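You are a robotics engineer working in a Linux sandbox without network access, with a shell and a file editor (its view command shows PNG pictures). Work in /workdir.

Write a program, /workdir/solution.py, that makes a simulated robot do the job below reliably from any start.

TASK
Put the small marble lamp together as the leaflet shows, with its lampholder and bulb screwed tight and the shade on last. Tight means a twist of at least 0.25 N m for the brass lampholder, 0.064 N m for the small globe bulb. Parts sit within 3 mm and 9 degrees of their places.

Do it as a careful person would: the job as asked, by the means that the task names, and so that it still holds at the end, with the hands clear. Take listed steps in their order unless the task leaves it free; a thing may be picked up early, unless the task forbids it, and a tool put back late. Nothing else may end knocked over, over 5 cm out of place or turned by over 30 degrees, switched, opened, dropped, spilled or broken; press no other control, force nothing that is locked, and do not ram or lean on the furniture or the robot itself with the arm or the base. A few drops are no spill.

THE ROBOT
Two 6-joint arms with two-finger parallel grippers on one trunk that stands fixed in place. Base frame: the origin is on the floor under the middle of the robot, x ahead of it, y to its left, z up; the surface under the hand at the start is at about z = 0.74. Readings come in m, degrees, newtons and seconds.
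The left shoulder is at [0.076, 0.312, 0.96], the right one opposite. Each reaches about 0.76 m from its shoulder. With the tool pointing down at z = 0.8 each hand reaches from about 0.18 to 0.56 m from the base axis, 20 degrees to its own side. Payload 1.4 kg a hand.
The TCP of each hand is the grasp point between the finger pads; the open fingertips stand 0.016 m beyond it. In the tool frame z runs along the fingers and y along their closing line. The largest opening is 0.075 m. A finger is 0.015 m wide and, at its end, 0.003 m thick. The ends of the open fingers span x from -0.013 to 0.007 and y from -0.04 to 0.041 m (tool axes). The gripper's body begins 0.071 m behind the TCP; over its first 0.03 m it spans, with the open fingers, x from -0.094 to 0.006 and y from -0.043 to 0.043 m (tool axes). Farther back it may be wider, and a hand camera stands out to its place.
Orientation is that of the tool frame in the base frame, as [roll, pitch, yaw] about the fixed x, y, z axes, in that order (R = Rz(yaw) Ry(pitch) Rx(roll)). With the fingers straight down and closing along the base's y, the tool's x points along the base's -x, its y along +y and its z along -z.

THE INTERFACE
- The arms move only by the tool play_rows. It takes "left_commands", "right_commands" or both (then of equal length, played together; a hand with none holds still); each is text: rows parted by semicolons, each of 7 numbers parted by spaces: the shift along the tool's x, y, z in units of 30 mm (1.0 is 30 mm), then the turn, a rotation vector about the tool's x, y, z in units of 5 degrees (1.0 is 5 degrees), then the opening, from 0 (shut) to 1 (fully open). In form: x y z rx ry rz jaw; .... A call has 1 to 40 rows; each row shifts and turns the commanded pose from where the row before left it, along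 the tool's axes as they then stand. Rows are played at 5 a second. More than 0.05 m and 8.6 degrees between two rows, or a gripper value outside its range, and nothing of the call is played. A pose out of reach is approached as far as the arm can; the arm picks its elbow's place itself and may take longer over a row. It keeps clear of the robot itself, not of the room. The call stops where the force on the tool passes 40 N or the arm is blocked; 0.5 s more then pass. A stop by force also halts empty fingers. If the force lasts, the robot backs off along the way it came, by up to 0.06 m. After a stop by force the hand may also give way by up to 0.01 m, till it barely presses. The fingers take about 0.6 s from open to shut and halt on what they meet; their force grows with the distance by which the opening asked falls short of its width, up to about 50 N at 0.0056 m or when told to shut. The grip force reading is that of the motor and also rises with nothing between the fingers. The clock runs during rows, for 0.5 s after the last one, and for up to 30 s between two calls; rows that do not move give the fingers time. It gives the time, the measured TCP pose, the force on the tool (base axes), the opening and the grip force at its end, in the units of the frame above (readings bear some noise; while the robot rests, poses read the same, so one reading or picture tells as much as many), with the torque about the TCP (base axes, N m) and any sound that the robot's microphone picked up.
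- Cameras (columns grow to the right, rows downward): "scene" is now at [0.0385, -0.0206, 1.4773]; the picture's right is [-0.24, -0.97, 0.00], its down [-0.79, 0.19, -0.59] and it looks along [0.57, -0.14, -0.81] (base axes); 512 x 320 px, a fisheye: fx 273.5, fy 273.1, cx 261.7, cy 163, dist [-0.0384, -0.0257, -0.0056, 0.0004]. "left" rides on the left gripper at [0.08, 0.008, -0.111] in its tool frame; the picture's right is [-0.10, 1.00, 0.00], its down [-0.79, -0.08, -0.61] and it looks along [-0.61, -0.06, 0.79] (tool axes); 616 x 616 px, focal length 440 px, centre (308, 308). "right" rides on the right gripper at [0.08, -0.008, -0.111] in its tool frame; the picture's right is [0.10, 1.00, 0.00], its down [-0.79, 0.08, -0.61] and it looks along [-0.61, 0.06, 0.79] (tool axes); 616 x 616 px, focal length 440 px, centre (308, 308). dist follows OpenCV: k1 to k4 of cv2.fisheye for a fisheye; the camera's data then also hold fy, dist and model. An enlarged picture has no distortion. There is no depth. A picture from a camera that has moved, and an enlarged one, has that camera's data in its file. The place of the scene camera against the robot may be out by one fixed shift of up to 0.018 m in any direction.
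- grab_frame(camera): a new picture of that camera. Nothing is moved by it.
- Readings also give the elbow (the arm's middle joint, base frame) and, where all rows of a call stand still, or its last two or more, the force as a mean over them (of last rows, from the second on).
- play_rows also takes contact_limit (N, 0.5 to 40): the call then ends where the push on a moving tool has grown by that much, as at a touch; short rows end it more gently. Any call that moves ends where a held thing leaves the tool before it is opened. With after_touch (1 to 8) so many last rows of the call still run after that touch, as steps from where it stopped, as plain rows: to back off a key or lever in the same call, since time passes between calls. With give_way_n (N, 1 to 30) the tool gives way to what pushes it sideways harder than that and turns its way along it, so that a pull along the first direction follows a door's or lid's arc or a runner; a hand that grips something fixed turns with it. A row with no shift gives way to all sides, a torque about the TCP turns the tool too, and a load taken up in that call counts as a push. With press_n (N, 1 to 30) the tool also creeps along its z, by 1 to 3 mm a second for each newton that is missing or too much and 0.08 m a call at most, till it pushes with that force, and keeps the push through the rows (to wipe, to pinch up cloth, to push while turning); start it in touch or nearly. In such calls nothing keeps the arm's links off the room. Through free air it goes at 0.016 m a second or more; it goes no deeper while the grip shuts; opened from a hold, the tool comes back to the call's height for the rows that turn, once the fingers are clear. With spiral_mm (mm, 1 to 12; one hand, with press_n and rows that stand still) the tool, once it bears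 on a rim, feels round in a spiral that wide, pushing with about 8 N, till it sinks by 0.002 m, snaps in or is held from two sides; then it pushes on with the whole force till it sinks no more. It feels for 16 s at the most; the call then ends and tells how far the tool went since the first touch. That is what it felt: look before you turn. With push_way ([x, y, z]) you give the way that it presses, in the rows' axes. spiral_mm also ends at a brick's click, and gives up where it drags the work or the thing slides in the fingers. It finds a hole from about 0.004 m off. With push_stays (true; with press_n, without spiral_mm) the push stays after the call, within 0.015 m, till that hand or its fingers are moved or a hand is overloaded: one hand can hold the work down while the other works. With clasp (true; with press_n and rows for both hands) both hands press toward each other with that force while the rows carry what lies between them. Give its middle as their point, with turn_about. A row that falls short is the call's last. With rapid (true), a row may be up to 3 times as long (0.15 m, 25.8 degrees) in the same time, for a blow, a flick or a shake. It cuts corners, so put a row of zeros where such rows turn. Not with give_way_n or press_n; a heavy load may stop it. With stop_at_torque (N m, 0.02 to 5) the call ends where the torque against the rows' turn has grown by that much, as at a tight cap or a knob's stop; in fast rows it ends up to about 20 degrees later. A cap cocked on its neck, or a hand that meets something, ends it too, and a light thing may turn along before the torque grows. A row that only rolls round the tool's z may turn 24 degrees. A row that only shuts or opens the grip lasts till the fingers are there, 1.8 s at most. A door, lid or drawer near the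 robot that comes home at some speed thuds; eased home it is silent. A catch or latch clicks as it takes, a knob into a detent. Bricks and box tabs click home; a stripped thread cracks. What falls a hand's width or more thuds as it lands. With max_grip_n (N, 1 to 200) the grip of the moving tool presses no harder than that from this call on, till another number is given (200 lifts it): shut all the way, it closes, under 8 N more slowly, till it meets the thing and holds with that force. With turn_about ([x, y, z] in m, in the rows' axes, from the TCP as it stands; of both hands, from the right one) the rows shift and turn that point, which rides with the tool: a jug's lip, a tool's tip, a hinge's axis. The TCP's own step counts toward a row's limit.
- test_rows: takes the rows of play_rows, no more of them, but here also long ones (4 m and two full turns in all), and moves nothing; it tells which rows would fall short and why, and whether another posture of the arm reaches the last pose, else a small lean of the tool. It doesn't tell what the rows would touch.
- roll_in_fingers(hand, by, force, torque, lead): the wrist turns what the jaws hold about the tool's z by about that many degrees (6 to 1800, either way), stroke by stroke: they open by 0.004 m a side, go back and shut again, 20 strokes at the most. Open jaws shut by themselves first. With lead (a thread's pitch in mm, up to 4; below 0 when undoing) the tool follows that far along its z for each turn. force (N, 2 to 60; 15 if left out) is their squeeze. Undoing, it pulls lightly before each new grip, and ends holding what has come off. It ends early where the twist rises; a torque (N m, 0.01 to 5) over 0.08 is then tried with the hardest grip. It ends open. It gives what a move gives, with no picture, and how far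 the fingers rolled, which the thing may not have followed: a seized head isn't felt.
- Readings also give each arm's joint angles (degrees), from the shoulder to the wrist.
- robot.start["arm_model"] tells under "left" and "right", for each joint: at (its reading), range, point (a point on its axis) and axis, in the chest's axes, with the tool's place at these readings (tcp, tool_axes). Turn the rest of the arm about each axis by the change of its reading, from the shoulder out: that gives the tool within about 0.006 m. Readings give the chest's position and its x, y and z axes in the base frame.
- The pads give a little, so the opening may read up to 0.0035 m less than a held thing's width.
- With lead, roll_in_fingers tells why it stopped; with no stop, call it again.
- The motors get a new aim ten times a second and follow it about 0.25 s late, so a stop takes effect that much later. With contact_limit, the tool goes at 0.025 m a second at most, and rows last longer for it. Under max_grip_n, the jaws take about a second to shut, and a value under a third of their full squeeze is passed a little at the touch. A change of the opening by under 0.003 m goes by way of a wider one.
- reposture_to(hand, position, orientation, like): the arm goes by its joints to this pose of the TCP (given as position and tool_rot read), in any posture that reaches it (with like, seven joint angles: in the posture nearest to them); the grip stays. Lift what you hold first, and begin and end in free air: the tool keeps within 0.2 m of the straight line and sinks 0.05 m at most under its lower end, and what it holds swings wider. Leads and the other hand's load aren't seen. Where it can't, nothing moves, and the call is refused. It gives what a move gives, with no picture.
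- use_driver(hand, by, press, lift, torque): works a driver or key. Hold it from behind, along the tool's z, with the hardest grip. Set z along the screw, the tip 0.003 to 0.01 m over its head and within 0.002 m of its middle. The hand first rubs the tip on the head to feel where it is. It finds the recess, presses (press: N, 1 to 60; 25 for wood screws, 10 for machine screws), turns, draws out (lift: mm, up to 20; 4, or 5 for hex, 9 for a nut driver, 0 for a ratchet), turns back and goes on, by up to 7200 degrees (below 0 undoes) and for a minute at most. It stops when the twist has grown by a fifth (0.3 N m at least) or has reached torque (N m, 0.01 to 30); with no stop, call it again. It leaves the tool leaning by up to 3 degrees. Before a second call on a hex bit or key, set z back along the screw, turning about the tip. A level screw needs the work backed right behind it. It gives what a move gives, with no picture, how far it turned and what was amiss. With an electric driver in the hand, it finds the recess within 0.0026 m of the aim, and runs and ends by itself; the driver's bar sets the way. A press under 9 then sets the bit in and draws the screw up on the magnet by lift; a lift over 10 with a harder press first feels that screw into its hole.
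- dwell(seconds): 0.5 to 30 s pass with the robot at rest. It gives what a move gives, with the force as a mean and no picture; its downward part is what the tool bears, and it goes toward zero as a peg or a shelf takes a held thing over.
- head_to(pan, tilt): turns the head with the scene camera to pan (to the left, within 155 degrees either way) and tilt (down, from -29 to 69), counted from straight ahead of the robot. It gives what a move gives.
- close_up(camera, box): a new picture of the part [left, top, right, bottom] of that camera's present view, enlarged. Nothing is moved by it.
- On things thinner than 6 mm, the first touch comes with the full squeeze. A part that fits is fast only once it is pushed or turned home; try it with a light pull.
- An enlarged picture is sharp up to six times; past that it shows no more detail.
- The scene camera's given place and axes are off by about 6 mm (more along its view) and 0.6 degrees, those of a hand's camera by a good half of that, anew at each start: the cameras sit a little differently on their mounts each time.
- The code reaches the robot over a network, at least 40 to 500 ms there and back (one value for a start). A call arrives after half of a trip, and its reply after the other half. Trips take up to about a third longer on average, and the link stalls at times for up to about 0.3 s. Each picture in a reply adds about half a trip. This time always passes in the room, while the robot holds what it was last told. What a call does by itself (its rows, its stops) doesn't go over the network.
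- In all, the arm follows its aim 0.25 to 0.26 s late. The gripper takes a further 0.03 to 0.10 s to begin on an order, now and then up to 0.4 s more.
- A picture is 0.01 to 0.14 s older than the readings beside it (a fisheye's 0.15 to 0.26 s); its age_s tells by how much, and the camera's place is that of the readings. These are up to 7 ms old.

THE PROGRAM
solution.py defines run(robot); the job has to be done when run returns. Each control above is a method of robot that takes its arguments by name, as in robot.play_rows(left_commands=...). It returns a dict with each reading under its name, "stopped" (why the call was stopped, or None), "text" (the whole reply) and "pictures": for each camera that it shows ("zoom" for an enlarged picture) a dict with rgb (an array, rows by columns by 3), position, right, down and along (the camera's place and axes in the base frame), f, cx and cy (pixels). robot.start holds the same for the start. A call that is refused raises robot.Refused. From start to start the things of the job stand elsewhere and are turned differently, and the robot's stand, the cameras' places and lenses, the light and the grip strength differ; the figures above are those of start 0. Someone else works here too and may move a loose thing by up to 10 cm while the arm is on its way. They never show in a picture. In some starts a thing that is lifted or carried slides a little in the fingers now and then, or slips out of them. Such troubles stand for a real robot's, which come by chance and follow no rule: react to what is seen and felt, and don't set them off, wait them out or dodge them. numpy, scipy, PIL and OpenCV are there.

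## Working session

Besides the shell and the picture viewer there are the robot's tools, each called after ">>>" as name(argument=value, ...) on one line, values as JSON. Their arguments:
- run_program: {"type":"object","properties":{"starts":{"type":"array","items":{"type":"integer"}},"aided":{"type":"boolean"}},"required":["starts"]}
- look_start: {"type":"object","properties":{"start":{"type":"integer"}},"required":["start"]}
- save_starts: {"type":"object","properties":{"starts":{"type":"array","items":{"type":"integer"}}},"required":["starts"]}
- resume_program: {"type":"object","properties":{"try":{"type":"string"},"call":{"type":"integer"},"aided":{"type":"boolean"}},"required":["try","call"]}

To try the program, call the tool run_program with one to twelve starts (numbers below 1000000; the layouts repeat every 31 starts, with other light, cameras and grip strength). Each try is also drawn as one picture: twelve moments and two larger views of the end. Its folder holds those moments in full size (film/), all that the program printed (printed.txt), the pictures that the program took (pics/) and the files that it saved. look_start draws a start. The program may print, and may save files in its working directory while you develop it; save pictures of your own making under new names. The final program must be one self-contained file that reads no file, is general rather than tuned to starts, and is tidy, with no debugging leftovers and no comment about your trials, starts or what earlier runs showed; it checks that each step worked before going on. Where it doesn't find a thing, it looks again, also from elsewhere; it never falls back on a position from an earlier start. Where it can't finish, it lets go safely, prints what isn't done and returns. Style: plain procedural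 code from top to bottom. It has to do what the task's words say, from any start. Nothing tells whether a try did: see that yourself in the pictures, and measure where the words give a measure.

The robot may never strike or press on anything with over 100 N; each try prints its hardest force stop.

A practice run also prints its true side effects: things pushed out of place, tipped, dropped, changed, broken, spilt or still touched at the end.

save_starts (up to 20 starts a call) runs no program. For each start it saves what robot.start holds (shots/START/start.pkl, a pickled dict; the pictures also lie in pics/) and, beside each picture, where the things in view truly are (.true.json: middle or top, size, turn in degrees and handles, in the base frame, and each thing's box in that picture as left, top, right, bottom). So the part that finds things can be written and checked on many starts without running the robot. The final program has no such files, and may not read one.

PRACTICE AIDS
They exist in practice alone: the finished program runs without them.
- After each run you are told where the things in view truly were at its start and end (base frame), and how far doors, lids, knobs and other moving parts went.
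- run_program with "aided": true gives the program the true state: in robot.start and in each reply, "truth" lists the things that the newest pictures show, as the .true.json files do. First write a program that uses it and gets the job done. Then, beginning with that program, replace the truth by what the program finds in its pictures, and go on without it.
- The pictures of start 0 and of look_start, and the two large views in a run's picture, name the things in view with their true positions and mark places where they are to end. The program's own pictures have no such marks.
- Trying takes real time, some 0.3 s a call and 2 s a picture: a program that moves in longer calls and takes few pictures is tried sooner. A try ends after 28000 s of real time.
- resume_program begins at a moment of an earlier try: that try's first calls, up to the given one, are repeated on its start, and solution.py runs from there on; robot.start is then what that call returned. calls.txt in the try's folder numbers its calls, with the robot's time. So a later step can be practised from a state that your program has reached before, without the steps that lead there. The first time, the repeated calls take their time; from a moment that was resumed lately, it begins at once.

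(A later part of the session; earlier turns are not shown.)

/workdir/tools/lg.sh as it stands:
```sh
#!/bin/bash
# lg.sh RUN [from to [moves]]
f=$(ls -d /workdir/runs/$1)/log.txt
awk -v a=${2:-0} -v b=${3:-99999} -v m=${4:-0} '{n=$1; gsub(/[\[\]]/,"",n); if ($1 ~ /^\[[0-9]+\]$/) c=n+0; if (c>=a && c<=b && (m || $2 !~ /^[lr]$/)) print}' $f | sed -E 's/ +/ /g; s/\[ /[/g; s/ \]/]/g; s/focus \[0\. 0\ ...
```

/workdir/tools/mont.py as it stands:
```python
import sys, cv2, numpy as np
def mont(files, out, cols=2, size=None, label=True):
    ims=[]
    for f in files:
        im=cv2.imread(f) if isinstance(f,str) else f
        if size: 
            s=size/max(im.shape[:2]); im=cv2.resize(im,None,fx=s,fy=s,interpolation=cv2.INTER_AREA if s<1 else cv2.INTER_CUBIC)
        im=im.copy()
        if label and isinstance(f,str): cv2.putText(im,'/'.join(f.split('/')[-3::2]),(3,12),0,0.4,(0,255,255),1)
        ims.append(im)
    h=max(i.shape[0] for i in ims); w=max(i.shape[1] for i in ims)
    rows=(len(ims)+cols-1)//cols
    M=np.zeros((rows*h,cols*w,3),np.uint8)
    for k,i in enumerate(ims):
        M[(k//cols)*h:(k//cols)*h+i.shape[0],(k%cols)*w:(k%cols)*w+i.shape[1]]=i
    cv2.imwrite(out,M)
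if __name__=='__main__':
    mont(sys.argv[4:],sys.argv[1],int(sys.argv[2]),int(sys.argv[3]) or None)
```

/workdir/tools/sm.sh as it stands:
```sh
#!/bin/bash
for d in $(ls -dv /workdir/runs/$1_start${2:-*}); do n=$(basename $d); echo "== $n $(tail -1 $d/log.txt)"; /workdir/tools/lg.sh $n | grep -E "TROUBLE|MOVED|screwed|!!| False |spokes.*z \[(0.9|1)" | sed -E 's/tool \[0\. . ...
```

```bash
cd /workdir; cp -r src src_040; for s in 76 77 70 71 74; do tools/sm.sh 040 $s 150 | grep -v spokes; done; ls runs/040_start71/o00* | head -20; ls runs/040_start76/o0[345]* | tr '\n' ' ' | sed 's/runs.040_start76.//g'
```

```text
== 040_start76 [508] real 992 cpu 89 routes 6
[324] look right holder False [holder 0.00/0] 
[326] TROUBLE the holder isnt where it should be [take check_look]
[347] look right holder False [holder 0.00/0] 
[349] TROUBLE the holder isnt where it should be [take check_look]
[372] look left holder False [holder 0.50/26] 
[374] look left holder False [holder 0.50/24] tool [-0. 0. 0. 0. 0. 0.] focus [-0. 0. -0. 0.] TRUE yaw 132.0 tilt 0 z [0.74 0.778] 
[374] TROUBLE the holder isnt where it should be [take check_look]
[408] look left holder False [holder 0.44/23] 
[410] look left holder False [holder 0.45/27] 
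[410] TROUBLE the holder isnt where it should be [take check_look]
[414] ** MOVED model shelf [0.305 0.945 0.757] 0.0 0
[431] look right holder False [holder 0.00/0] 
[433] TROUBLE the holder isnt where it should be [take check_look]
[453] look right holder False [holder 0.00/0] 
[455] TROUBLE the holder isnt where it should be [take check_look]
[494] !! play_rows stopped in row 9 left hand: the held thing left the tool
[494] TROUBLE the left arm stopped: stopped in row 9 left hand: the held thing left the tool
[500] ** MOVED brass lampholder [0.195 -0.151 0.763] 136.0 58
[508] TROUBLE no hand can take the holder [take]
== 040_start77 [334] real 591 cpu 29 routes 1
[261] !! play_rows stopped in row 10 left hand: the held thing left the tool
[261] TROUBLE the left arm stopped: stopped in row 10 left hand: the held thing left the tool
[266] ** MOVED brass band [0.43 0.208 0.748] -98.0 0
[274] TROUBLE no hand can take the band [take]
== 040_start70 [813] real 1855 cpu 65 routes 3
[90] TROUBLE the band isnt between the fingers [take check_hold]
[160] !! play_rows stopped in row 3 left hand: the held thing left the tool
[160] TROUBLE the left arm stopped: stopped in row 3 left hand: the held thing left the tool
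[176] TROUBLE the green lies askew [take]
[283] ** MOVED green marble block [0.445 0.201 0.747] -138.0 0
[283] look left green False [green 0.03/136] 
[285] look left green False [green 0.02/136] tool [-0. -0. 0. 0. 0. 0.] 
[285] TROUBLE the green isnt where it should be [take check_look]
[610] screwed 102 median 0.07 last [0.21 0.05 0.18 0.08 0.3 0.27 0.4 0.5]
[763] screwed 73 median 0.05 last [0.04 0.03 0.04 0.08 0.05 0.12 0.32 0.35]
== 040_start71 [860] real 1781 cpu 56 routes 3
[26] look left foot False [foot 0.43/262] 
[26] TROUBLE the left hands camera doesnt show the lamps foot [assemble calibrate]
[40] look left foot False [foot 0.40/263] 
[40] TROUBLE the left hands camera doesnt show the lamps foot [assemble calibrate]
[54] look left foot False [foot 0.44/264] 
[54] TROUBLE the left hands camera doesnt show the lamps foot [assemble calibrate]
[68] look left foot False [foot 0.43/262] tool [-0. 0. 0. 0. 0. 0.] focus [-0. -0. 0. 0.] TRUE yaw -90.0 tilt 0 z [0.74 0.931] 
[68] TROUBLE the left hands camera doesnt show the lamps foot [assemble calibrate]
[82] look left foot False [foot 0.41/266] tool [-0. -0. 0. 0. 0. 0.] focus [-0. -0. 0. 0.] TRUE yaw -90.0 tilt 0 z [0.74 0.931] 
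[82] TROUBLE the left hands camera doesnt show the lamps foot [assemble calibrate]
[96] look left foot False [foot 0.42/262] 
[96] TROUBLE the left hands camera doesnt show the lamps foot [assemble calibrate]
[110] look left foot False [foot 0.42/264] tool [-0. -0. 0. 0. 0. 0.] focus [-0. -0. 0. 0.] TRUE yaw -90.0 tilt 0 z [0.74 0.931] 
[110] TROUBLE the left hands camera doesnt show the lamps foot [assemble calibrate]
[271] look left band False [band 0.34/111 band 0.44/138] tool [-0. 0. 0. 0. 0. 0.] 
[653] screwed 109 median 0.07 last [0.05 0.11 0.36 0.28 0.45 0.32 0.43 0.39]
[799] screwed 74 median 0.05 last [0.08 0.05 0.04 0.05 0.06 0.1 0.29 0.38]
== 040_start74 [760] real 1851 cpu 43 routes 3
[305] !! play_rows stopped in row 3 right hand: the held thing left the tool
[305] TROUBLE the right arm stopped: stopped in row 3 right hand: the held thing left the tool
[310] ** MOVED flared marble block [0.588 -0.05 0.765] -90.0 0
[551] screwed 111 median 0.08 last [0.23 0.44 0.25 0.01 0.32 0.37 0.45 0.52]
[695] screwed 74 median 0.05 last [0.03 0.04 0.03 0.12 0.15 0.1 0.19 0.35]
runs/040_start71/o0013_survey.jpg
runs/040_start71/o0016_fingers.jpg
runs/040_start71/o0016_look.jpg
runs/040_start71/o0018_fingers.jpg
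runs/040_start71/o0018_look.jpg
runs/040_start71/o0020_fingers.jpg
runs/040_start71/o0020_look.jpg
runs/040_start71/o0022_fingers.jpg
runs/040_start71/o0022_look.jpg
runs/040_start71/o0026_fingers.jpg
runs/040_start71/o0026_look.jpg
runs/040_start71/o0037_survey.jpg
runs/040_start71/o0040_fingers.jpg
runs/040_start71/o0040_look.jpg
runs/040_start71/o0051_survey.jpg
runs/040_start71/o0054_fingers.jpg
runs/040_start71/o0054_look.jpg
runs/040_start71/o0065_survey.jpg
runs/040_start71/o0068_fingers.jpg
runs/040_start71/o0068_look.jpg
o0300_look.jpg o0318_look.jpg o0320_look.jpg o0324_look.jpg o0326_look.jpg o0337_survey.jpg o0340_look.jpg o0342_look.jpg o0347_look.jpg o0349_look.jpg o0360_survey.jpg o0363_look.jpg o0365_look.jpg o0372_look.jpg o0374_look.jpg o0386_survey.jpg o0399_look.jpg o0401_look.jpg o0408_look.jpg o0410_look.jpg o0422_survey.jpg o0425_look.jpg o0427_look.jpg o0431_look.jpg o0433_look.jpg o0444_survey.jpg o0447_look.jpg o0449_look.jpg o0453_look.jpg o0455_look.jpg o0466_survey.jpg o0479_look.jpg o0481_look.jpg o0485_look.jpg o0508_survey.jpg 
```

```bash
cd /workdir; r=runs/040_start76; python3 tools/mont.py v/a.png 4 390 $r/o0320_look.jpg $r/o0324_look.jpg $r/o0365_look.jpg $r/o0372_look.jpg runs/040_start71/o0026_look.jpg runs/040_start71/o0110_look.jpg runs/040_start71/o0124_look.jpg runs/040_start71/o0271_look.jpg; python3 - <<'EOF'
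import cv2,numpy as np
a=cv2.imread('/workdir/runs/040_start76/o0508_survey.jpg')[400:720,700:1200]; b=cv2.imread('/workdir/runs/040_start77/o0274_survey.jpg')[290:450,350:600]
cv2.imwrite('/workdir/v/b.png',np.hstack([a,cv2.resize(b,None,fx=2,fy=2)]))
EOF
```

```text
(no output)
```

View /workdir/v/a.png

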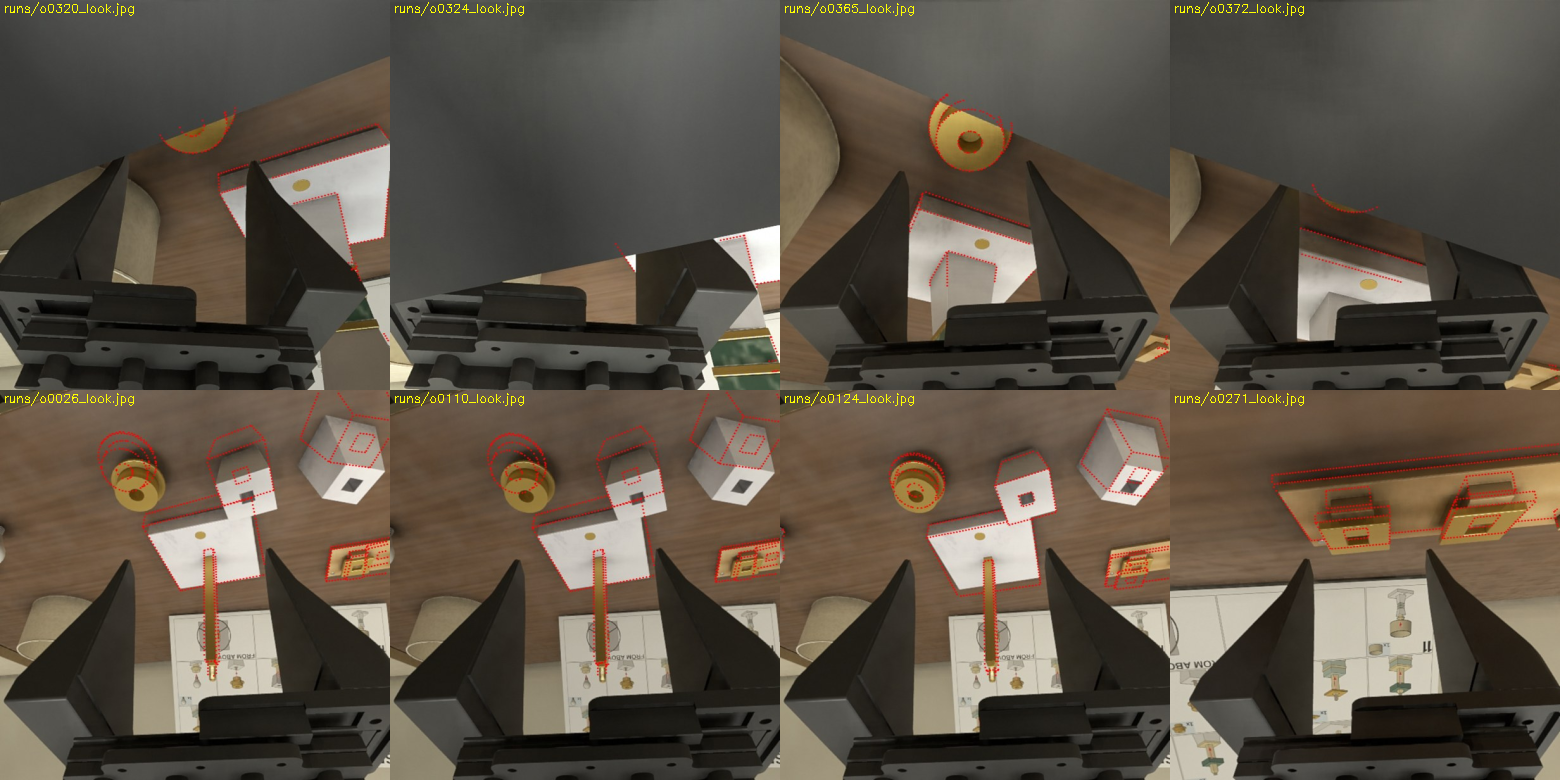

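View /workdir/v/b.png

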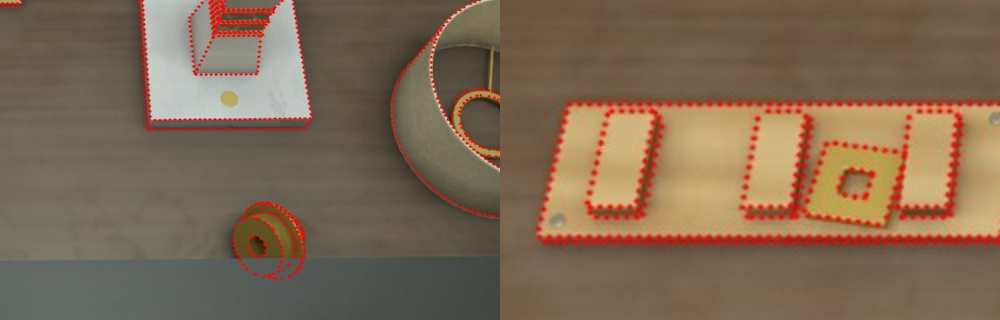

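```bash
cd /workdir; ls; wc -l src/*.py; cat src/10_base.py src/15_parts.py src/20_shapes.py
```

```text
pics
runs
shots
solution.py
src
src_031
src_037
src_039
src_040
start0
tools
v
    84 src/10_base.py
    49 src/15_parts.py
    78 src/20_shapes.py
   203 src/30_vision.py
   158 src/35_find.py
   154 src/40_arm.py
   263 src/50_motion.py
   330 src/60_look.py
   131 src/70_plan.py
   284 src/80_job.py
   126 src/90_debug.py
    53 src/x0.py
   169 src/x1.py
    32 src/x2.py
    30 src/x3.py
    24 src/x4.py
    30 src/x5.py
    22 src/x6.py
    11 src/x7.py
    14 src/x8.py
    36 src/x9.py
  2281 total
"""Put the small marble lamp together with two soft arms, guided by model fits in the cameras' pictures.

Poses are 4 x 4 matrices in metres. A twist is [shift, rotation vector] about a given point.
The origin of a part is the middle of its underside.
"""
from itertools import product

import cv2
import numpy as np
from scipy.spatial import ConvexHull
from scipy.spatial.transform import Rotation

MM = 0.001
DEG = np.pi / 180
TABLE = 0.74
UP = np.array([0.0, 0.0, 1.0])
HANDS = ("left", "right")
SIDE = {"left": 1, "right": -1}
OTHER = {"left": "right", "right": "left"}


# ---------------------------------------------------------------- poses

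def rot(vector):
    return cv2.Rodrigues(np.asarray(vector, float))[0]


def rotvec(R):
    return Rotation.from_matrix(R).as_rotvec()


def pose(p=(0, 0, 0), R=np.eye(3)):
    T = np.eye(4)
    T[:3, :3], T[:3, 3] = R, p
    return T


def upright(p, yaw=0.0):
    return pose(p, rot(UP * yaw))


def inv(T):
    return pose(-T[:3, :3].T @ T[:3, 3], T[:3, :3].T)


def apply(T, points):
    return np.asarray(points, float) @ T[:3, :3].T + T[:3, 3]


def raised(T, height):
    return pose(UP * height) @ T


def twisted(T, twist, about):
    R = rot(twist[3:])
    return pose(about + twist[:3] - R @ about, R) @ T


def twist_between(A, B, about):
    """The twist that takes pose A to pose B."""
    D = B @ inv(A)
    return np.r_[apply(D, about) - about, rotvec(D[:3, :3])]


def yaw_of(T):
    return np.arctan2(-T[0, 1], T[1, 1])


def lean_of(T):
    return np.arccos(np.clip(T[2, 2], -1, 1))


def wrap(angle, period=2 * np.pi):
    return (angle + period / 2) % period - period / 2


def unit(v):
    return v / (np.linalg.norm(v, axis=-1, keepdims=True) + 1e-12)


def tool_axes(yaw, slant):
    """Fingers closing level, pointing toward the heading yaw, slanted away from straight down."""
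    return rot(UP * yaw) @ np.diag([-1.0, 1.0, -1.0]) @ rot([0, -slant, 0])


# ---------------------------------------------------------------- the lamp

ORDER = ["taper", "band", "green", "band", "green", "band", "flared", "holder", "bulb", "shade"]
EXTRAS = ["leaflet", "foot", "tray", "ring"]

# Heights over the table: of the tray's ridges, the foot's plate and the rod's top; of each part's underside
# where it ends up, and where it first meets the lamp.
RIDGE, PLATE, ROD_TOP = 0.015, 0.024, 0.191
SEAT = np.array([24, 84, 89, 103, 108, 122, 127, 177, 199, 193]) * MM
ENTRY = [ROD_TOP] * 8 + [0.215, 0.263]

# The turn that leaves a part the same (degrees); its weight and the force to grip it with (newtons); how far it
# tends to slide ahead between the fingers (millimetres) and to roll, pitch and swivel there (degrees).
PARTS = {kind: dict(zip(("alike", "weight", "force", "slide", "wobble"), row)) for kind, row in {
    "taper": (90, 2.8, 50, 3.0, (1, 3, 1)),
    "band": (90, 0.5, 30, 3.0, (0.8, 0.8, 0.8)),
    "green": (90, 0.4, 30, 3.0, (1, 2, 1)),
    "flared": (90, 2.2, 50, 3.0, (1, 3, 1)),
    "holder": (15, 1.5, 35, 3.0, (1, 3, 1)),
    "bulb": (15, 0.2, 20, 3.0, (4, 1.5, 4)),
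    "shade": (120, 0.6, 25, 0.7, (2, 3, 6)),
}.items()}

# How to hold a part that rests at a certain tilt (millimetres, degrees). The hand stops to look at the hover
# height, then lays a point of the tool (pad) on a point of the part (spot), at one of the slants against the part.
TIP, PAD = (6, 0, 16), (-2, 0, 7)
HOLDS = [dict(zip(("kind", "tilt", "width", "hover", "pad", "spot", "slants"), row)) for row in [
    ("taper", 0, 40, 45, TIP, (0, 0, 46), (-40, 75)),
    ("taper", 97.6, 45, 65, PAD, (0, 0, 35), (-150, 150)),
    ("band", 0, 38, 40, TIP, (-2, 0, 0.5), (0, 75)),
    ("green", 0, 36, 40, (0, 0, 12), (2, 0, 10), (-40, 75)),
    ("green", 90, 36, 50, (0, 0, 11), (0, 0, 7), (-150, 150)),
    ("flared", 0, 50, 45, PAD, (2, 0, 48), (-40, 75)),
    ("flared", 82, 47, 65, PAD, (0, 0, 32), (-150, 150)),
    ("flared", 180, 45, 65, PAD, (0, 0, 24), (80, 280)),
    ("holder", 0, 42, 42, (-1, 0, 11), (1.5, 0, 33.5), (-40, 75)),
    ("holder", 56.7, 42, 60, (-1, 0, 11), (0, 0, 33.5), (-40, 75)),
    ("holder", 112, 56, 65, PAD, (0, 0, 20.5), (80, 280)),
    ("holder", 180, 56, 60, PAD, (0, 0, 20.5), (80, 280)),
    ("bulb", 0, 40, 52, (-1, 0, 5), (0, 0, 44), (-40, 75)),
    ("bulb", 71.4, 40, 52, (-1, 0, 5), (0, 0, 44), (-130, 130)),
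    ("shade", 0, 3, 52, (-10, 0, -10), (0, 74, 98), (0, 75)),
]]

# Length and pitch of the threads, and the twist (N m, beyond that of running free) at which they are left.
THREADS = {"holder": {"length": 5.5 * MM, "pitch": 1.25 * MM, "tight": 0.31},
           "bulb": {"length": 8.7 * MM, "pitch": 2.8 * MM, "tight": 0.14}}



# ---------------------------------------------------------------- shapes (given in millimetres)

def solid(points_mm, seen=True, hides=True):
    """A convex piece: its face planes, and its edges with the normals of the two faces at each."""
    points = np.asarray(points_mm, float) * MM
    hull = ConvexHull(points)
    normals = hull.equations[:, :3]
    edges = [[*points[np.delete(hull.simplices[i], k)], normals[i], normals[j]]
             for i, around in enumerate(hull.neighbors) for k, j in enumerate(around)
             if seen and i < j and normals[i] @ normals[j] < 0.99999]
    middle = (points.min(0) + points.max(0)) / 2
    return {"points": points, "planes": np.unique(hull.equations.round(7), axis=0), "hides": hides,
            "edges": np.array(edges).reshape(-1, 4, 3), "middle": middle,
            "radius": np.linalg.norm(points - middle, axis=1).max()}


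def square(*levels, **kind):
    """A piece of square section from (width, height) levels."""
    return solid([(a * w / 2, b * w / 2, z) for w, z in levels for a in (-1, 1) for b in (-1, 1)], **kind)


def turned(*levels, **kind):
    """A round piece from (diameter, height) levels."""
    angles = np.arange(32) * np.pi / 16
    return solid([(d / 2 * np.cos(a), d / 2 * np.sin(a), z) for d, z in levels for a in angles], **kind)


def box(xs, ys, zs, **kind):
    return solid([(x, y, z) for x in xs for y in ys for z in zs], **kind)


def mark(section, width, z):
    """The outline of a hole or ring on a level face."""
    return section((width, z), (width - 0.1, z + 0.01), hides=False)


def wire(*points_mm):
    """A line that shows from every side."""
    points = np.asarray(points_mm, float) * MM
    return {"points": points, "hides": False, "edges": np.array([[a, b, UP, -UP] for a, b in zip(points, points[1:])])}


def lifted(shape, height):
    return [solid((piece["points"] + UP * height) / MM, len(piece["edges"]) > 0, piece["hides"]) for piece in shape]


def block(below, above, height):
    return [square((below, 0), (above, height)), mark(square, 13.3, height), mark(square, 13.3, -0.01)]


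def shade_shape():
    wall = [solid([(r * np.cos(a), r * np.sin(a), z) for a in (k * np.pi / 8 - 0.02, (k + 1) * np.pi / 8 + 0.02)
                   for r in (72, 74.5) for z in (0, 89)], seen=False) for k in range(16)]
    return wall + [turned((150, 0), (150, 90), hides=False), mark(turned, 58, 9), mark(turned, 47, 9)]


SHAPES = {
    "foot": [square((130, 0), (130, 24)), square((12, 24), (12, 172), (9, 176)), turned((7.8, 176), (7.8, 190))],
    "taper": block(52, 36, 60),
    "band": block(38, 38, 5),
    "green": block(36, 36, 14),
    "flared": block(36, 50, 50),
    "holder": [turned((31, 0), (31, 19)), turned((56, 19), (56, 22)), turned((43, 22), (43, 38)),
               mark(turned, 15.3, 38)],
    "bulb": [turned((8.5, 0.3), (13.9, 3.8), (13.9, 16)), turned((16.8, 15.6), (30.8, 32)),
             turned(*[(40 * np.cos(a * DEG), 44 + 20 * np.sin(a * DEG)) for a in range(-47, 86, 12)])],
    "shade": shade_shape(),
    "ring": [turned((52, 0), (52, 15)), mark(turned, 15, 15)],
    "tray": [box((-35, 35), (-105, 105), (0, 5))] + [box((-25, 25), (y - 11, y + 11), (5, 15)) for y in (-70, 0, 70)],
    "leaflet": [solid([(x, y, z) for y in (-210, 210) for x, z in ((-96, 2), (40, 265), (96, 0))])],
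}

# Points on the foot's brass dot and on the shade's spokes, and on either side of them.
DOT = np.array([[(x, side, 24.5) for x in np.linspace(-48, -42, 30)] for side in (0, -13, 13)])
SPOKES = np.array([[rot(UP * turn * DEG) @ (x, side, 8) for turn in (0, 120, 240) for x in np.r_[33:70:2, 70:74.5:0.4]]
                   for side in (0, -4, 4)])
```

```bash
cd /workdir; cat src/30_vision.py src/35_find.py
```

```text
# ---------------------------------------------------------------- fitting shapes to pictures

def camera_pose(picture):
    axes = np.array([picture["right"], picture["down"], picture["along"]]).T
    return pose(picture["position"], Rotation.from_matrix(axes).as_matrix())


def make_view(picture, correction):
    rgb = np.asarray(picture["rgb"], np.float32)
    mix = np.array([[0.33, 0.34, 0.33], [1.0, -1.0, 0.0], [0.5, 0.5, -1.0]], np.float32)
    read = camera_pose(picture)
    return {"rgb": rgb, "read": read, "T": correction @ read, "f": picture["f"], "arms": [],
            "c": np.array([picture["cx"], picture["cy"]]) - 0.5,
            "tone": cv2.GaussianBlur(rgb @ mix.T, (0, 0), 0.8), "level": cv2.blur(rgb.mean(2), (21, 21)) + 25}


def project(view, points):
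    local = apply(inv(view["T"]), points)
    return view["c"] + view["f"] * local[..., :2] / np.maximum(local[..., 2:], 1e-3)


def sample(image, pixels):
    pixels = pixels.astype(np.float32)
    return cv2.remap(image, pixels[..., 0], pixels[..., 1], cv2.INTER_LINEAR, borderMode=cv2.BORDER_REPLICATE)


def in_picture(view, pixels, border=3):
    return ((pixels > border) & (pixels < np.array(view["rgb"].shape[1::-1]) - border)).all(-1)


def hidden(eye, points, bodies):
    """Which of the points lie behind a piece of one of the bodies."""
    out = np.zeros(len(points), bool)
    for body in bodies:
        back = inv(body["T"])
        start = apply(back, points)
        way = apply(back, eye) - start
        along = unit(way)
        for piece in body["shape"]:
            if not piece["hides"]:
                continue
            off = piece["middle"] - start
            near = np.flatnonzero(~out & ((off ** 2).sum(1) - (off * along).sum(1) ** 2 < piece["radius"] ** 2))
            if not len(near):
                continue
            height = start[near] @ piece["planes"][:, :3].T + piece["planes"][:, 3] + 0.15 * MM
            rate = way[near] @ piece["planes"][:, :3].T + 1e-12
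            cut = -height / rate
            out[near] = np.where(rate < 0, cut, 0).max(1).clip(0) < np.where(rate > 0, cut, 1).min(1).clip(None, 1)
    return out


def behind_arms(view, points):
    return hidden(np.zeros(3), apply(inv(view["T"]), points), view["arms"])


def outline(view, body, bodies, spacing=5.0):
    """Points on the body's visible edges, about spacing pixels apart, and the edges' directions."""
    edges = np.concatenate([piece["edges"] for piece in body["shape"]])
    eye = view["T"][:3, 3]
    sight = unit(apply(inv(body["T"]), eye) - edges[:, 0])
    first, second = (sight * edges[:, 2]).sum(1), (sight * edges[:, 3]).sum(1)
    crease = ((edges[:, 2] * edges[:, 3]).sum(1) < 0.8) & (np.minimum(first, second) > 0.05)
    edges = edges[(first * second < 0) | crease]
    a, b = apply(body["T"], edges[:, 0]), apply(body["T"], edges[:, 1])
    length = np.linalg.norm(project(view, a) - project(view, b), axis=1).clip(1e-6, 3000)
    ends = np.cumsum(length)
    marks = np.arange(spacing / 2, length.sum(), spacing)
    k = np.searchsorted(ends, marks).clip(0, len(ends) - 1)
    points = b[k] + (a[k] - b[k]) * ((ends[k] - marks) / length[k])[:, None]
    keep = in_picture(view, project(view, points))
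    keep[keep] = ~behind_arms(view, points[keep])
    keep[keep] = ~hidden(eye, points[keep], [body] + [other for other in bodies if other is not body])
    return points[keep], unit(b - a)[k][keep]


def edge_pixels(view, points, ways):
    pixels = project(view, points)
    along = unit(project(view, points + ways * 1e-4) - pixels)
    return pixels, along, along[:, ::-1] * [1, -1]


def edge_offsets(view, pixels, along, across, reach):
    """For each model edge point: how far off the likeliest picture edge lies, and how clear it is (0 to 1)."""
    steps = np.arange(-int(2 * reach) - 3, int(2 * reach) + 4)
    line = pixels[:, None] + steps[None, :, None] * across[:, None]
    strips = [sample(view["tone"], line + s * along[:, None]) for s in (-2, 0, 2)]
    mean = sum(strips) / 3
    slope = np.linalg.norm(mean[:, 2:] - mean[:, :-2], axis=2) / 2
    askew = np.linalg.norm(strips[2] - strips[0], axis=2)[:, 2:-2] / 4
    before, here, after = slope[:, :-2], slope[:, 1:-1], slope[:, 2:]
    strength = here / sample(view["level"], line[:, 2:-2])
    clear = strength ** 2 / (strength ** 2 + 0.03 ** 2) * (here >= before) * (here > after) * (askew < 0.5 * here)
    best = (clear * strength ** 0.3 * np.exp(-0.5 * (steps[2:-2] / reach) ** 2)).argmax(1)
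    at = np.arange(len(pixels)), best
    fine = 0.5 * (after[at] - before[at]) / np.maximum(2 * here[at] - before[at] - after[at], 1e-6)
    return steps[2:-2][best] + fine.clip(-0.5, 0.5), clear[at]


def edge_field(tone, level, blur):
    """Edge strength as a two-channel picture: cosine and sine of twice the edge's angle."""
    gx, gy = (cv2.Sobel(tone, cv2.CV_32F, *order) / (8 * level[..., None]) for order in ((1, 0), (0, 1)))
    xx, yy, xy = (gx * gx).sum(2), (gy * gy).sum(2), (gx * gy).sum(2)
    scale = cv2.dilate(xx + yy, np.ones((5, 5), np.uint8)) + 0.03 ** 2
    return cv2.GaussianBlur(np.dstack([(xx - yy) / scale, 2 * xy / scale]), (0, 0), blur)


def best_shift(view, points, ways, reach):
    """The shift in the picture, up to reach pixels, that lays the model's edges best on the picture's."""
    reach = int(min(reach, 200) / 2) + 1
    if "field" not in view:
        view["field"] = np.pad(edge_field(view["tone"], view["level"], 2.0)[::2, ::2], ((102, 102), (102, 102), (0, 0)))
    pixels, _, across = edge_pixels(view, points, ways)
    score = np.zeros((2 * reach + 1, 2 * reach + 1), np.float32)
    for (u, v), (nx, ny) in zip(np.round(pixels / 2).astype(int) + 102, across.tolist()):
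        window = view["field"][v - reach:v + reach + 1, u - reach:u + reach + 1]
        score += window[..., 0] * (nx * nx - ny * ny) + window[..., 1] * (2 * nx * ny)
    far = np.linspace(-1, 1, 2 * reach + 1) ** 2
    score *= 1 - 0.12 * (far[:, None] + far)
    v, u = np.unravel_index(score.argmax(), score.shape)
    return score[v, u] / (len(points) + 5), 2.0 * np.array([u - reach, v - reach])


def firmness(shift, turn, axes=np.eye(3)):
    """Information matrix of a twist known to within these spreads (mm, degrees) along the given axes."""
    spread = np.r_[np.broadcast_to(shift, 3) * MM, np.broadcast_to(turn, 3) * DEG]
    both = np.kron(np.eye(2), axes)
    return both @ np.diag(spread ** -2.0) @ both.T


def support(view, body, bodies):
    """The share of the body's visible outline that the picture bears out, and the number of points on it."""
    points, ways = outline(view, body, bodies)
    if len(points) < 5:
        return 0.0, 0
    slack = max(1.3, 0.5 * MM * view["f"] / np.linalg.norm(points.mean(0) - view["T"][:3, 3]))
    offset, clear = edge_offsets(view, *edge_pixels(view, points, ways), slack)
    return float(np.mean(np.minimum(2 * clear, 1) * (np.abs(offset) < slack))), len(points)


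def adjust(views, bodies, screens, ties, about, reaches=(6, 4, 3, 2, 1.5)):
    """Move cameras and bodies till the bodies' edges lie on the pictures' edges.

    Each tie (thing, anchor, start, information) lets a camera or body move, and draws it toward its
    start pose, which rides with the anchor if there is one. Screens only hide what lies behind them.
    Returns the covariance of the tied things' twists.
    """
    slot = {id(tie[0]): slice(6 * k, 6 * k + 6) for k, tie in enumerate(ties)}
    size = 6 * len(ties)
    prior = np.zeros((size, size))
    for thing, anchor, _, information in ties:
        rows = np.eye(size)[slot[id(thing)]] - (0 if anchor is None else np.eye(size)[slot[id(anchor)]])
        prior += rows.T @ information @ rows
    for reach in reaches:
        rows, offsets, weights, slacks = [np.zeros((0, size))], [[]], [[]], [[]]
        for view in views:
            for body in bodies:
                points, ways = outline(view, body, bodies + screens)
                if not len(points):
                    continue
                pixels, along, across = edge_pixels(view, points, ways)
                local = apply(inv(view["T"]), points)
                scale = view["f"] / local[:, 2]
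                slack = np.maximum(1, 0.25 * MM * scale)
                offset, clear = edge_offsets(view, pixels, along, across, max(reach, 1.5 * slack.mean()))
                push = np.c_[across, -(across * local[:, :2]).sum(1) / local[:, 2]] @ view["T"][:3, :3].T
                push = np.c_[push, np.cross(points - about, push)] * scale[:, None]
                row = np.zeros((len(points), size))
                for thing, sign in ((body, 1), (view, -1)):
                    if id(thing) in slot:
                        row[:, slot[id(thing)]] = sign * push
                rows.append(row)
                offsets.append(offset)
                weights.append(clear / (1.5 * slack) ** 2)
                slacks.append(slack)
        J, offset, weight, slack = (np.concatenate(part) for part in (rows, offsets, weights, slacks))
        moved = np.concatenate([twist_between(start, thing["T"], about) for thing, _, start, _ in ties])
        step = np.zeros(size)
        for width in (1.0, 0.7, 0.5, 0.4, 0.4):
            w = weight / (1 + ((offset - J @ step) / (width * np.maximum(reach, 2 * slack))) ** 2) ** 2
            normal = prior + (J.T * w) @ J
            step = np.linalg.solve(normal, J.T @ (w * offset) - prior @ moved)
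        for thing, _, _, _ in ties:
            thing["T"] = twisted(thing["T"], step[slot[id(thing)]], about)
    return np.linalg.inv(normal)


def swing_camera(view, bodies, screens, angle):
    """Coarsely turn the camera, by up to this angle, so that the bodies show where the picture has them."""
    start, tries = view["T"], []
    for roll in np.arange(-int(angle / (2 * DEG)), int(angle / (2 * DEG)) + 1) * 2 * DEG:
        view["T"] = start @ upright([0, 0, 0], roll)
        points, ways = (np.concatenate(part) for part in zip(*[outline(view, b, bodies + screens, 8) for b in bodies]))
        if len(points):
            score, shift = best_shift(view, points, ways, angle * view["f"])
            tries.append((score * (1 - 0.1 * (roll / angle) ** 2), view["T"], project(view, points).mean(0), shift))
    view["T"] = start
    if tries:
        _, T, middle, shift = max(tries, key=lambda entry: entry[0])
        was, now = (unit(np.r_[pixel - view["c"], view["f"]]) for pixel in (middle, middle + shift))
        view["T"] = T @ pose(R=rot(np.cross(now, was)))



# ---------------------------------------------------------------- finding things on the table

COLOUR = {"leaflet": "paper", "foot": "white", "shade": "linen", "tray": "yellow", "holder": "brass", "ring": "yellow",
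          "taper": "white", "flared": "white", "bulb": "white", "green": "green", "band": "brass"}
YAWS = {"leaflet": range(-28, 29, 4), "tray": range(-90, 90, 6), "foot": range(-45, 45, 5),
        "shade": [0], "holder": [0], "ring": [0], "bulb": [0]}
FLAT = 0.01


def mosaic(views):
    """One wide view from enlarged pictures that the scene camera took from the same place."""
    f, size = 900.0, (1500, 720)
    rgb = np.zeros((*size[::-1], 3), np.float32)
    for view in sorted(views, key=lambda v: v["f"]):
        scale = f / view["f"]
        warp = np.c_[np.eye(2) * scale, np.array(size) / 2 - 0.5 - scale * view["c"]]
        inside = cv2.warpAffine(np.ones(view["rgb"].shape[:2], np.float32), warp, size) > 0.999
        rgb[inside] = cv2.warpAffine(view["rgb"], warp, size)[inside]
    read = views[0]["read"]
    picture = {"rgb": rgb, "position": read[:3, 3], "right": read[:3, 0], "down": read[:3, 1], "along": read[:3, 2],
               "f": f, "cx": size[0] / 2, "cy": size[1] / 2}
    return make_view(picture, views[0]["T"] @ inv(read))


def table_grid(step):
    x, y = np.meshgrid(np.arange(0.15, 0.86, step), np.arange(-0.6, 0.6, step), indexing="ij")
    return np.dstack([x, y, np.full_like(x, TABLE)])


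def colour_masks(view):
    """Which pixels show which material, judged against the table's colour. Glare is told by its soft borders."""
    pixels = project(view, table_grid(0.01)[8:45, 20:-20])
    table = np.median(sample(view["rgb"], pixels)[in_picture(view, pixels)], axis=0)
    around = cv2.medianBlur(view["rgb"][::4, ::4].astype(np.uint8), 51)
    here, around = (np.log((rgb + 4.0) / (table + 4)) for rgb in
                    (cv2.GaussianBlur(view["rgb"], (0, 0), 1), cv2.resize(around, view["rgb"].shape[1::-1])))
    glare = (np.abs(here - around).max(2) < 0.14) & (around[..., 1] < 0.35)
    red, yellow, light = here[..., 0] - here[..., 1], here[..., 1] - here[..., 2], here[..., 1]
    return {"white": (red < -0.07) & (red > -0.25) & (yellow < -0.08) & (light > -0.1) & ~glare,
            "paper": (red < -0.07) & (light > 0.3),
            "linen": (red < -0.035) & (red > -0.14) & (yellow > -0.03) & (yellow < 0.13) & (light > 0),
            "yellow": (yellow > 0.12) & (light > -0.2),
            "brass": (yellow > 0.28 + (around[..., 1] - around[..., 2]).clip(-0.06, 0)) & (light > -0.3),
            "green": (red < -0.23) & (light > -1)}


def silhouette(view, bodies):
    mask = np.zeros(view["rgb"].shape[:2], np.uint8)
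    for body in bodies:
        for piece in body["shape"]:
            points = apply(body["T"], piece["points"])
            if piece["hides"] and apply(inv(view["T"]), points)[:, 2].min() > 0.01:
                cv2.fillConvexPoly(mask, cv2.convexHull(project(view, points).round().astype(np.int32)), 1)
    return mask


def grown(mask, pixels):
    return cv2.dilate(mask, np.ones((2 * pixels + 1, 2 * pixels + 1), np.uint8)) > 0


def middle_of(body):
    points = np.concatenate([piece["points"] for piece in body["shape"]])
    return apply(body["T"], (points.min(0) + points.max(0)) / 2)


def width_of(body):
    return max(np.ptp(piece["points"][:, 1]) for piece in body["shape"])


def levels_of(body):
    return np.concatenate([apply(body["T"], piece["points"])[:, 2] for piece in body["shape"]])


def resting(shape, tilt):
    """The pose in which the shape rests on the origin at this tilt (degrees)."""
    body = {"shape": shape, "T": pose(R=rot([0, tilt * DEG, 0]))}
    return pose([-middle_of(body)[0], 0, -levels_of(body).min()]) @ body["T"] if tilt else body["T"]


def height_of(body):
    return body["T"][2, 3] - TABLE


def slid(view, T, point, shift):
    """The pose moved on its level so that this point of it shifts by so many pixels."""
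    ray = view["T"][:3, :3] @ np.r_[project(view, point) + shift - view["c"], view["f"]]
    eye = view["T"][:3, 3]
    return pose(eye + ray * (point[2] - eye[2]) / ray[2] - point) @ T


def coloured(view, body, screens, colours):
    """The share of the body's visible patch that has its colour; a hidden body passes."""
    inside = (silhouette(view, [body]) > 0) & ~grown(silhouette(view, screens), 2)
    return ((inside & colours[COLOUR[body["kind"]]]).sum() + 20) / (inside.sum() + 20)


def likeness(view, body, screens, colour):
    """How well both the edges and the coloured patch bear the body out (0 to 1)."""
    free = ~grown(silhouette(view, screens), 3)
    inside = silhouette(view, [body])
    patch = colour & free & grown(inside, 11)
    inside = (inside > 0) & free
    share, count = support(view, body, screens)
    return share * min(count / 25, 1) * (patch & inside).sum() / ((patch | inside).sum() + 60)


def lay_on(view, body, screens, turns, reach):
    """Slide the body on its level by up to reach, trying these turns, till it lies best on the picture's edges."""
    middle, tries = middle_of(body), []
    pixels = reach * view["f"] / np.linalg.norm(middle - view["T"][:3, 3])
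    for turn in turns:
        T = twisted(body["T"], np.r_[0, 0, 0, UP * turn], middle)
        points, ways = outline(view, dict(body, T=T), screens)
        if len(points):
            score, shift = best_shift(view, points, ways, pixels)
            tries.append((score, slid(view, T, points.mean(0), shift)))
    if tries:
        body["T"] = max(tries, key=lambda entry: entry[0])[1]
        level = firmness([10, 10, FLAT], [FLAT, FLAT, 8 if len(turns) > 1 else FLAT])
        adjust([view], [body], screens, [(body, None, body["T"], level)], middle_of(body))


def turns_to_try(kind, tilt):
    return np.array(range(0, 360, 10) if tilt % 180 else YAWS.get(kind, range(-45, 45, 9))) * DEG


def candidates(view, kind, colour, count):
    """Places on the table where a patch of that colour, and of a fitting size, shows as such a thing would."""
    points = max((piece["points"] for piece in SHAPES[kind]), key=lambda p: np.ptp(p[:, 1]))
    width, grid = min(np.ptp(points[:, 1]), 0.2), table_grid(0.004)
    pixels = project(view, grid + UP * points[:, 2].mean())
    covered = sample(colour.astype(np.uint8), pixels) * in_picture(view, pixels)
    narrow, wide = (cv2.GaussianBlur(covered.astype(np.float32), (0, 0), width / span) for span in (0.012, 0.005))
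    share, patches, places = narrow - wide, cv2.connectedComponents(covered)[1], []
    while len(places) < count and share.max() > 0.08:
        best = np.unravel_index(share.argmax(), share.shape)
        places.append(grid[best])
        share[np.linalg.norm(grid - grid[best], axis=2) < 0.8 * width] = 0
        share[grown((patches == patches[best]).astype(np.uint8), 2)] *= 0.7
    return places


def find(view, colours, kind, shape, known, tilt):
    """The best match, with its likeness, for a thing of this kind at this tilt that the known things don't explain."""
    arms = [dict(body, T=view["T"] @ body["T"]) for body in view["arms"]]
    colour = colours[COLOUR[kind]] & ~grown(silhouette(view, known + arms), 3)
    best = {"likeness": 0}
    for place in candidates(view, kind, colour, 3 if tilt or kind == "leaflet" else 6):
        thing = {"kind": kind, "shape": shape}
        for reach in (0.12, 0.03) if kind in ("leaflet", "tray", "shade", "foot") else (0.03,):
            thing["T"] = pose(place) @ resting(shape, tilt)
            lay_on(view, thing, known, turns_to_try(kind, tilt), reach)
            place = thing["T"][:3, 3]
        thing["likeness"] = likeness(view, thing, known, colour)
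        best = max(best, thing, key=lambda entry: entry["likeness"])
    return best
```

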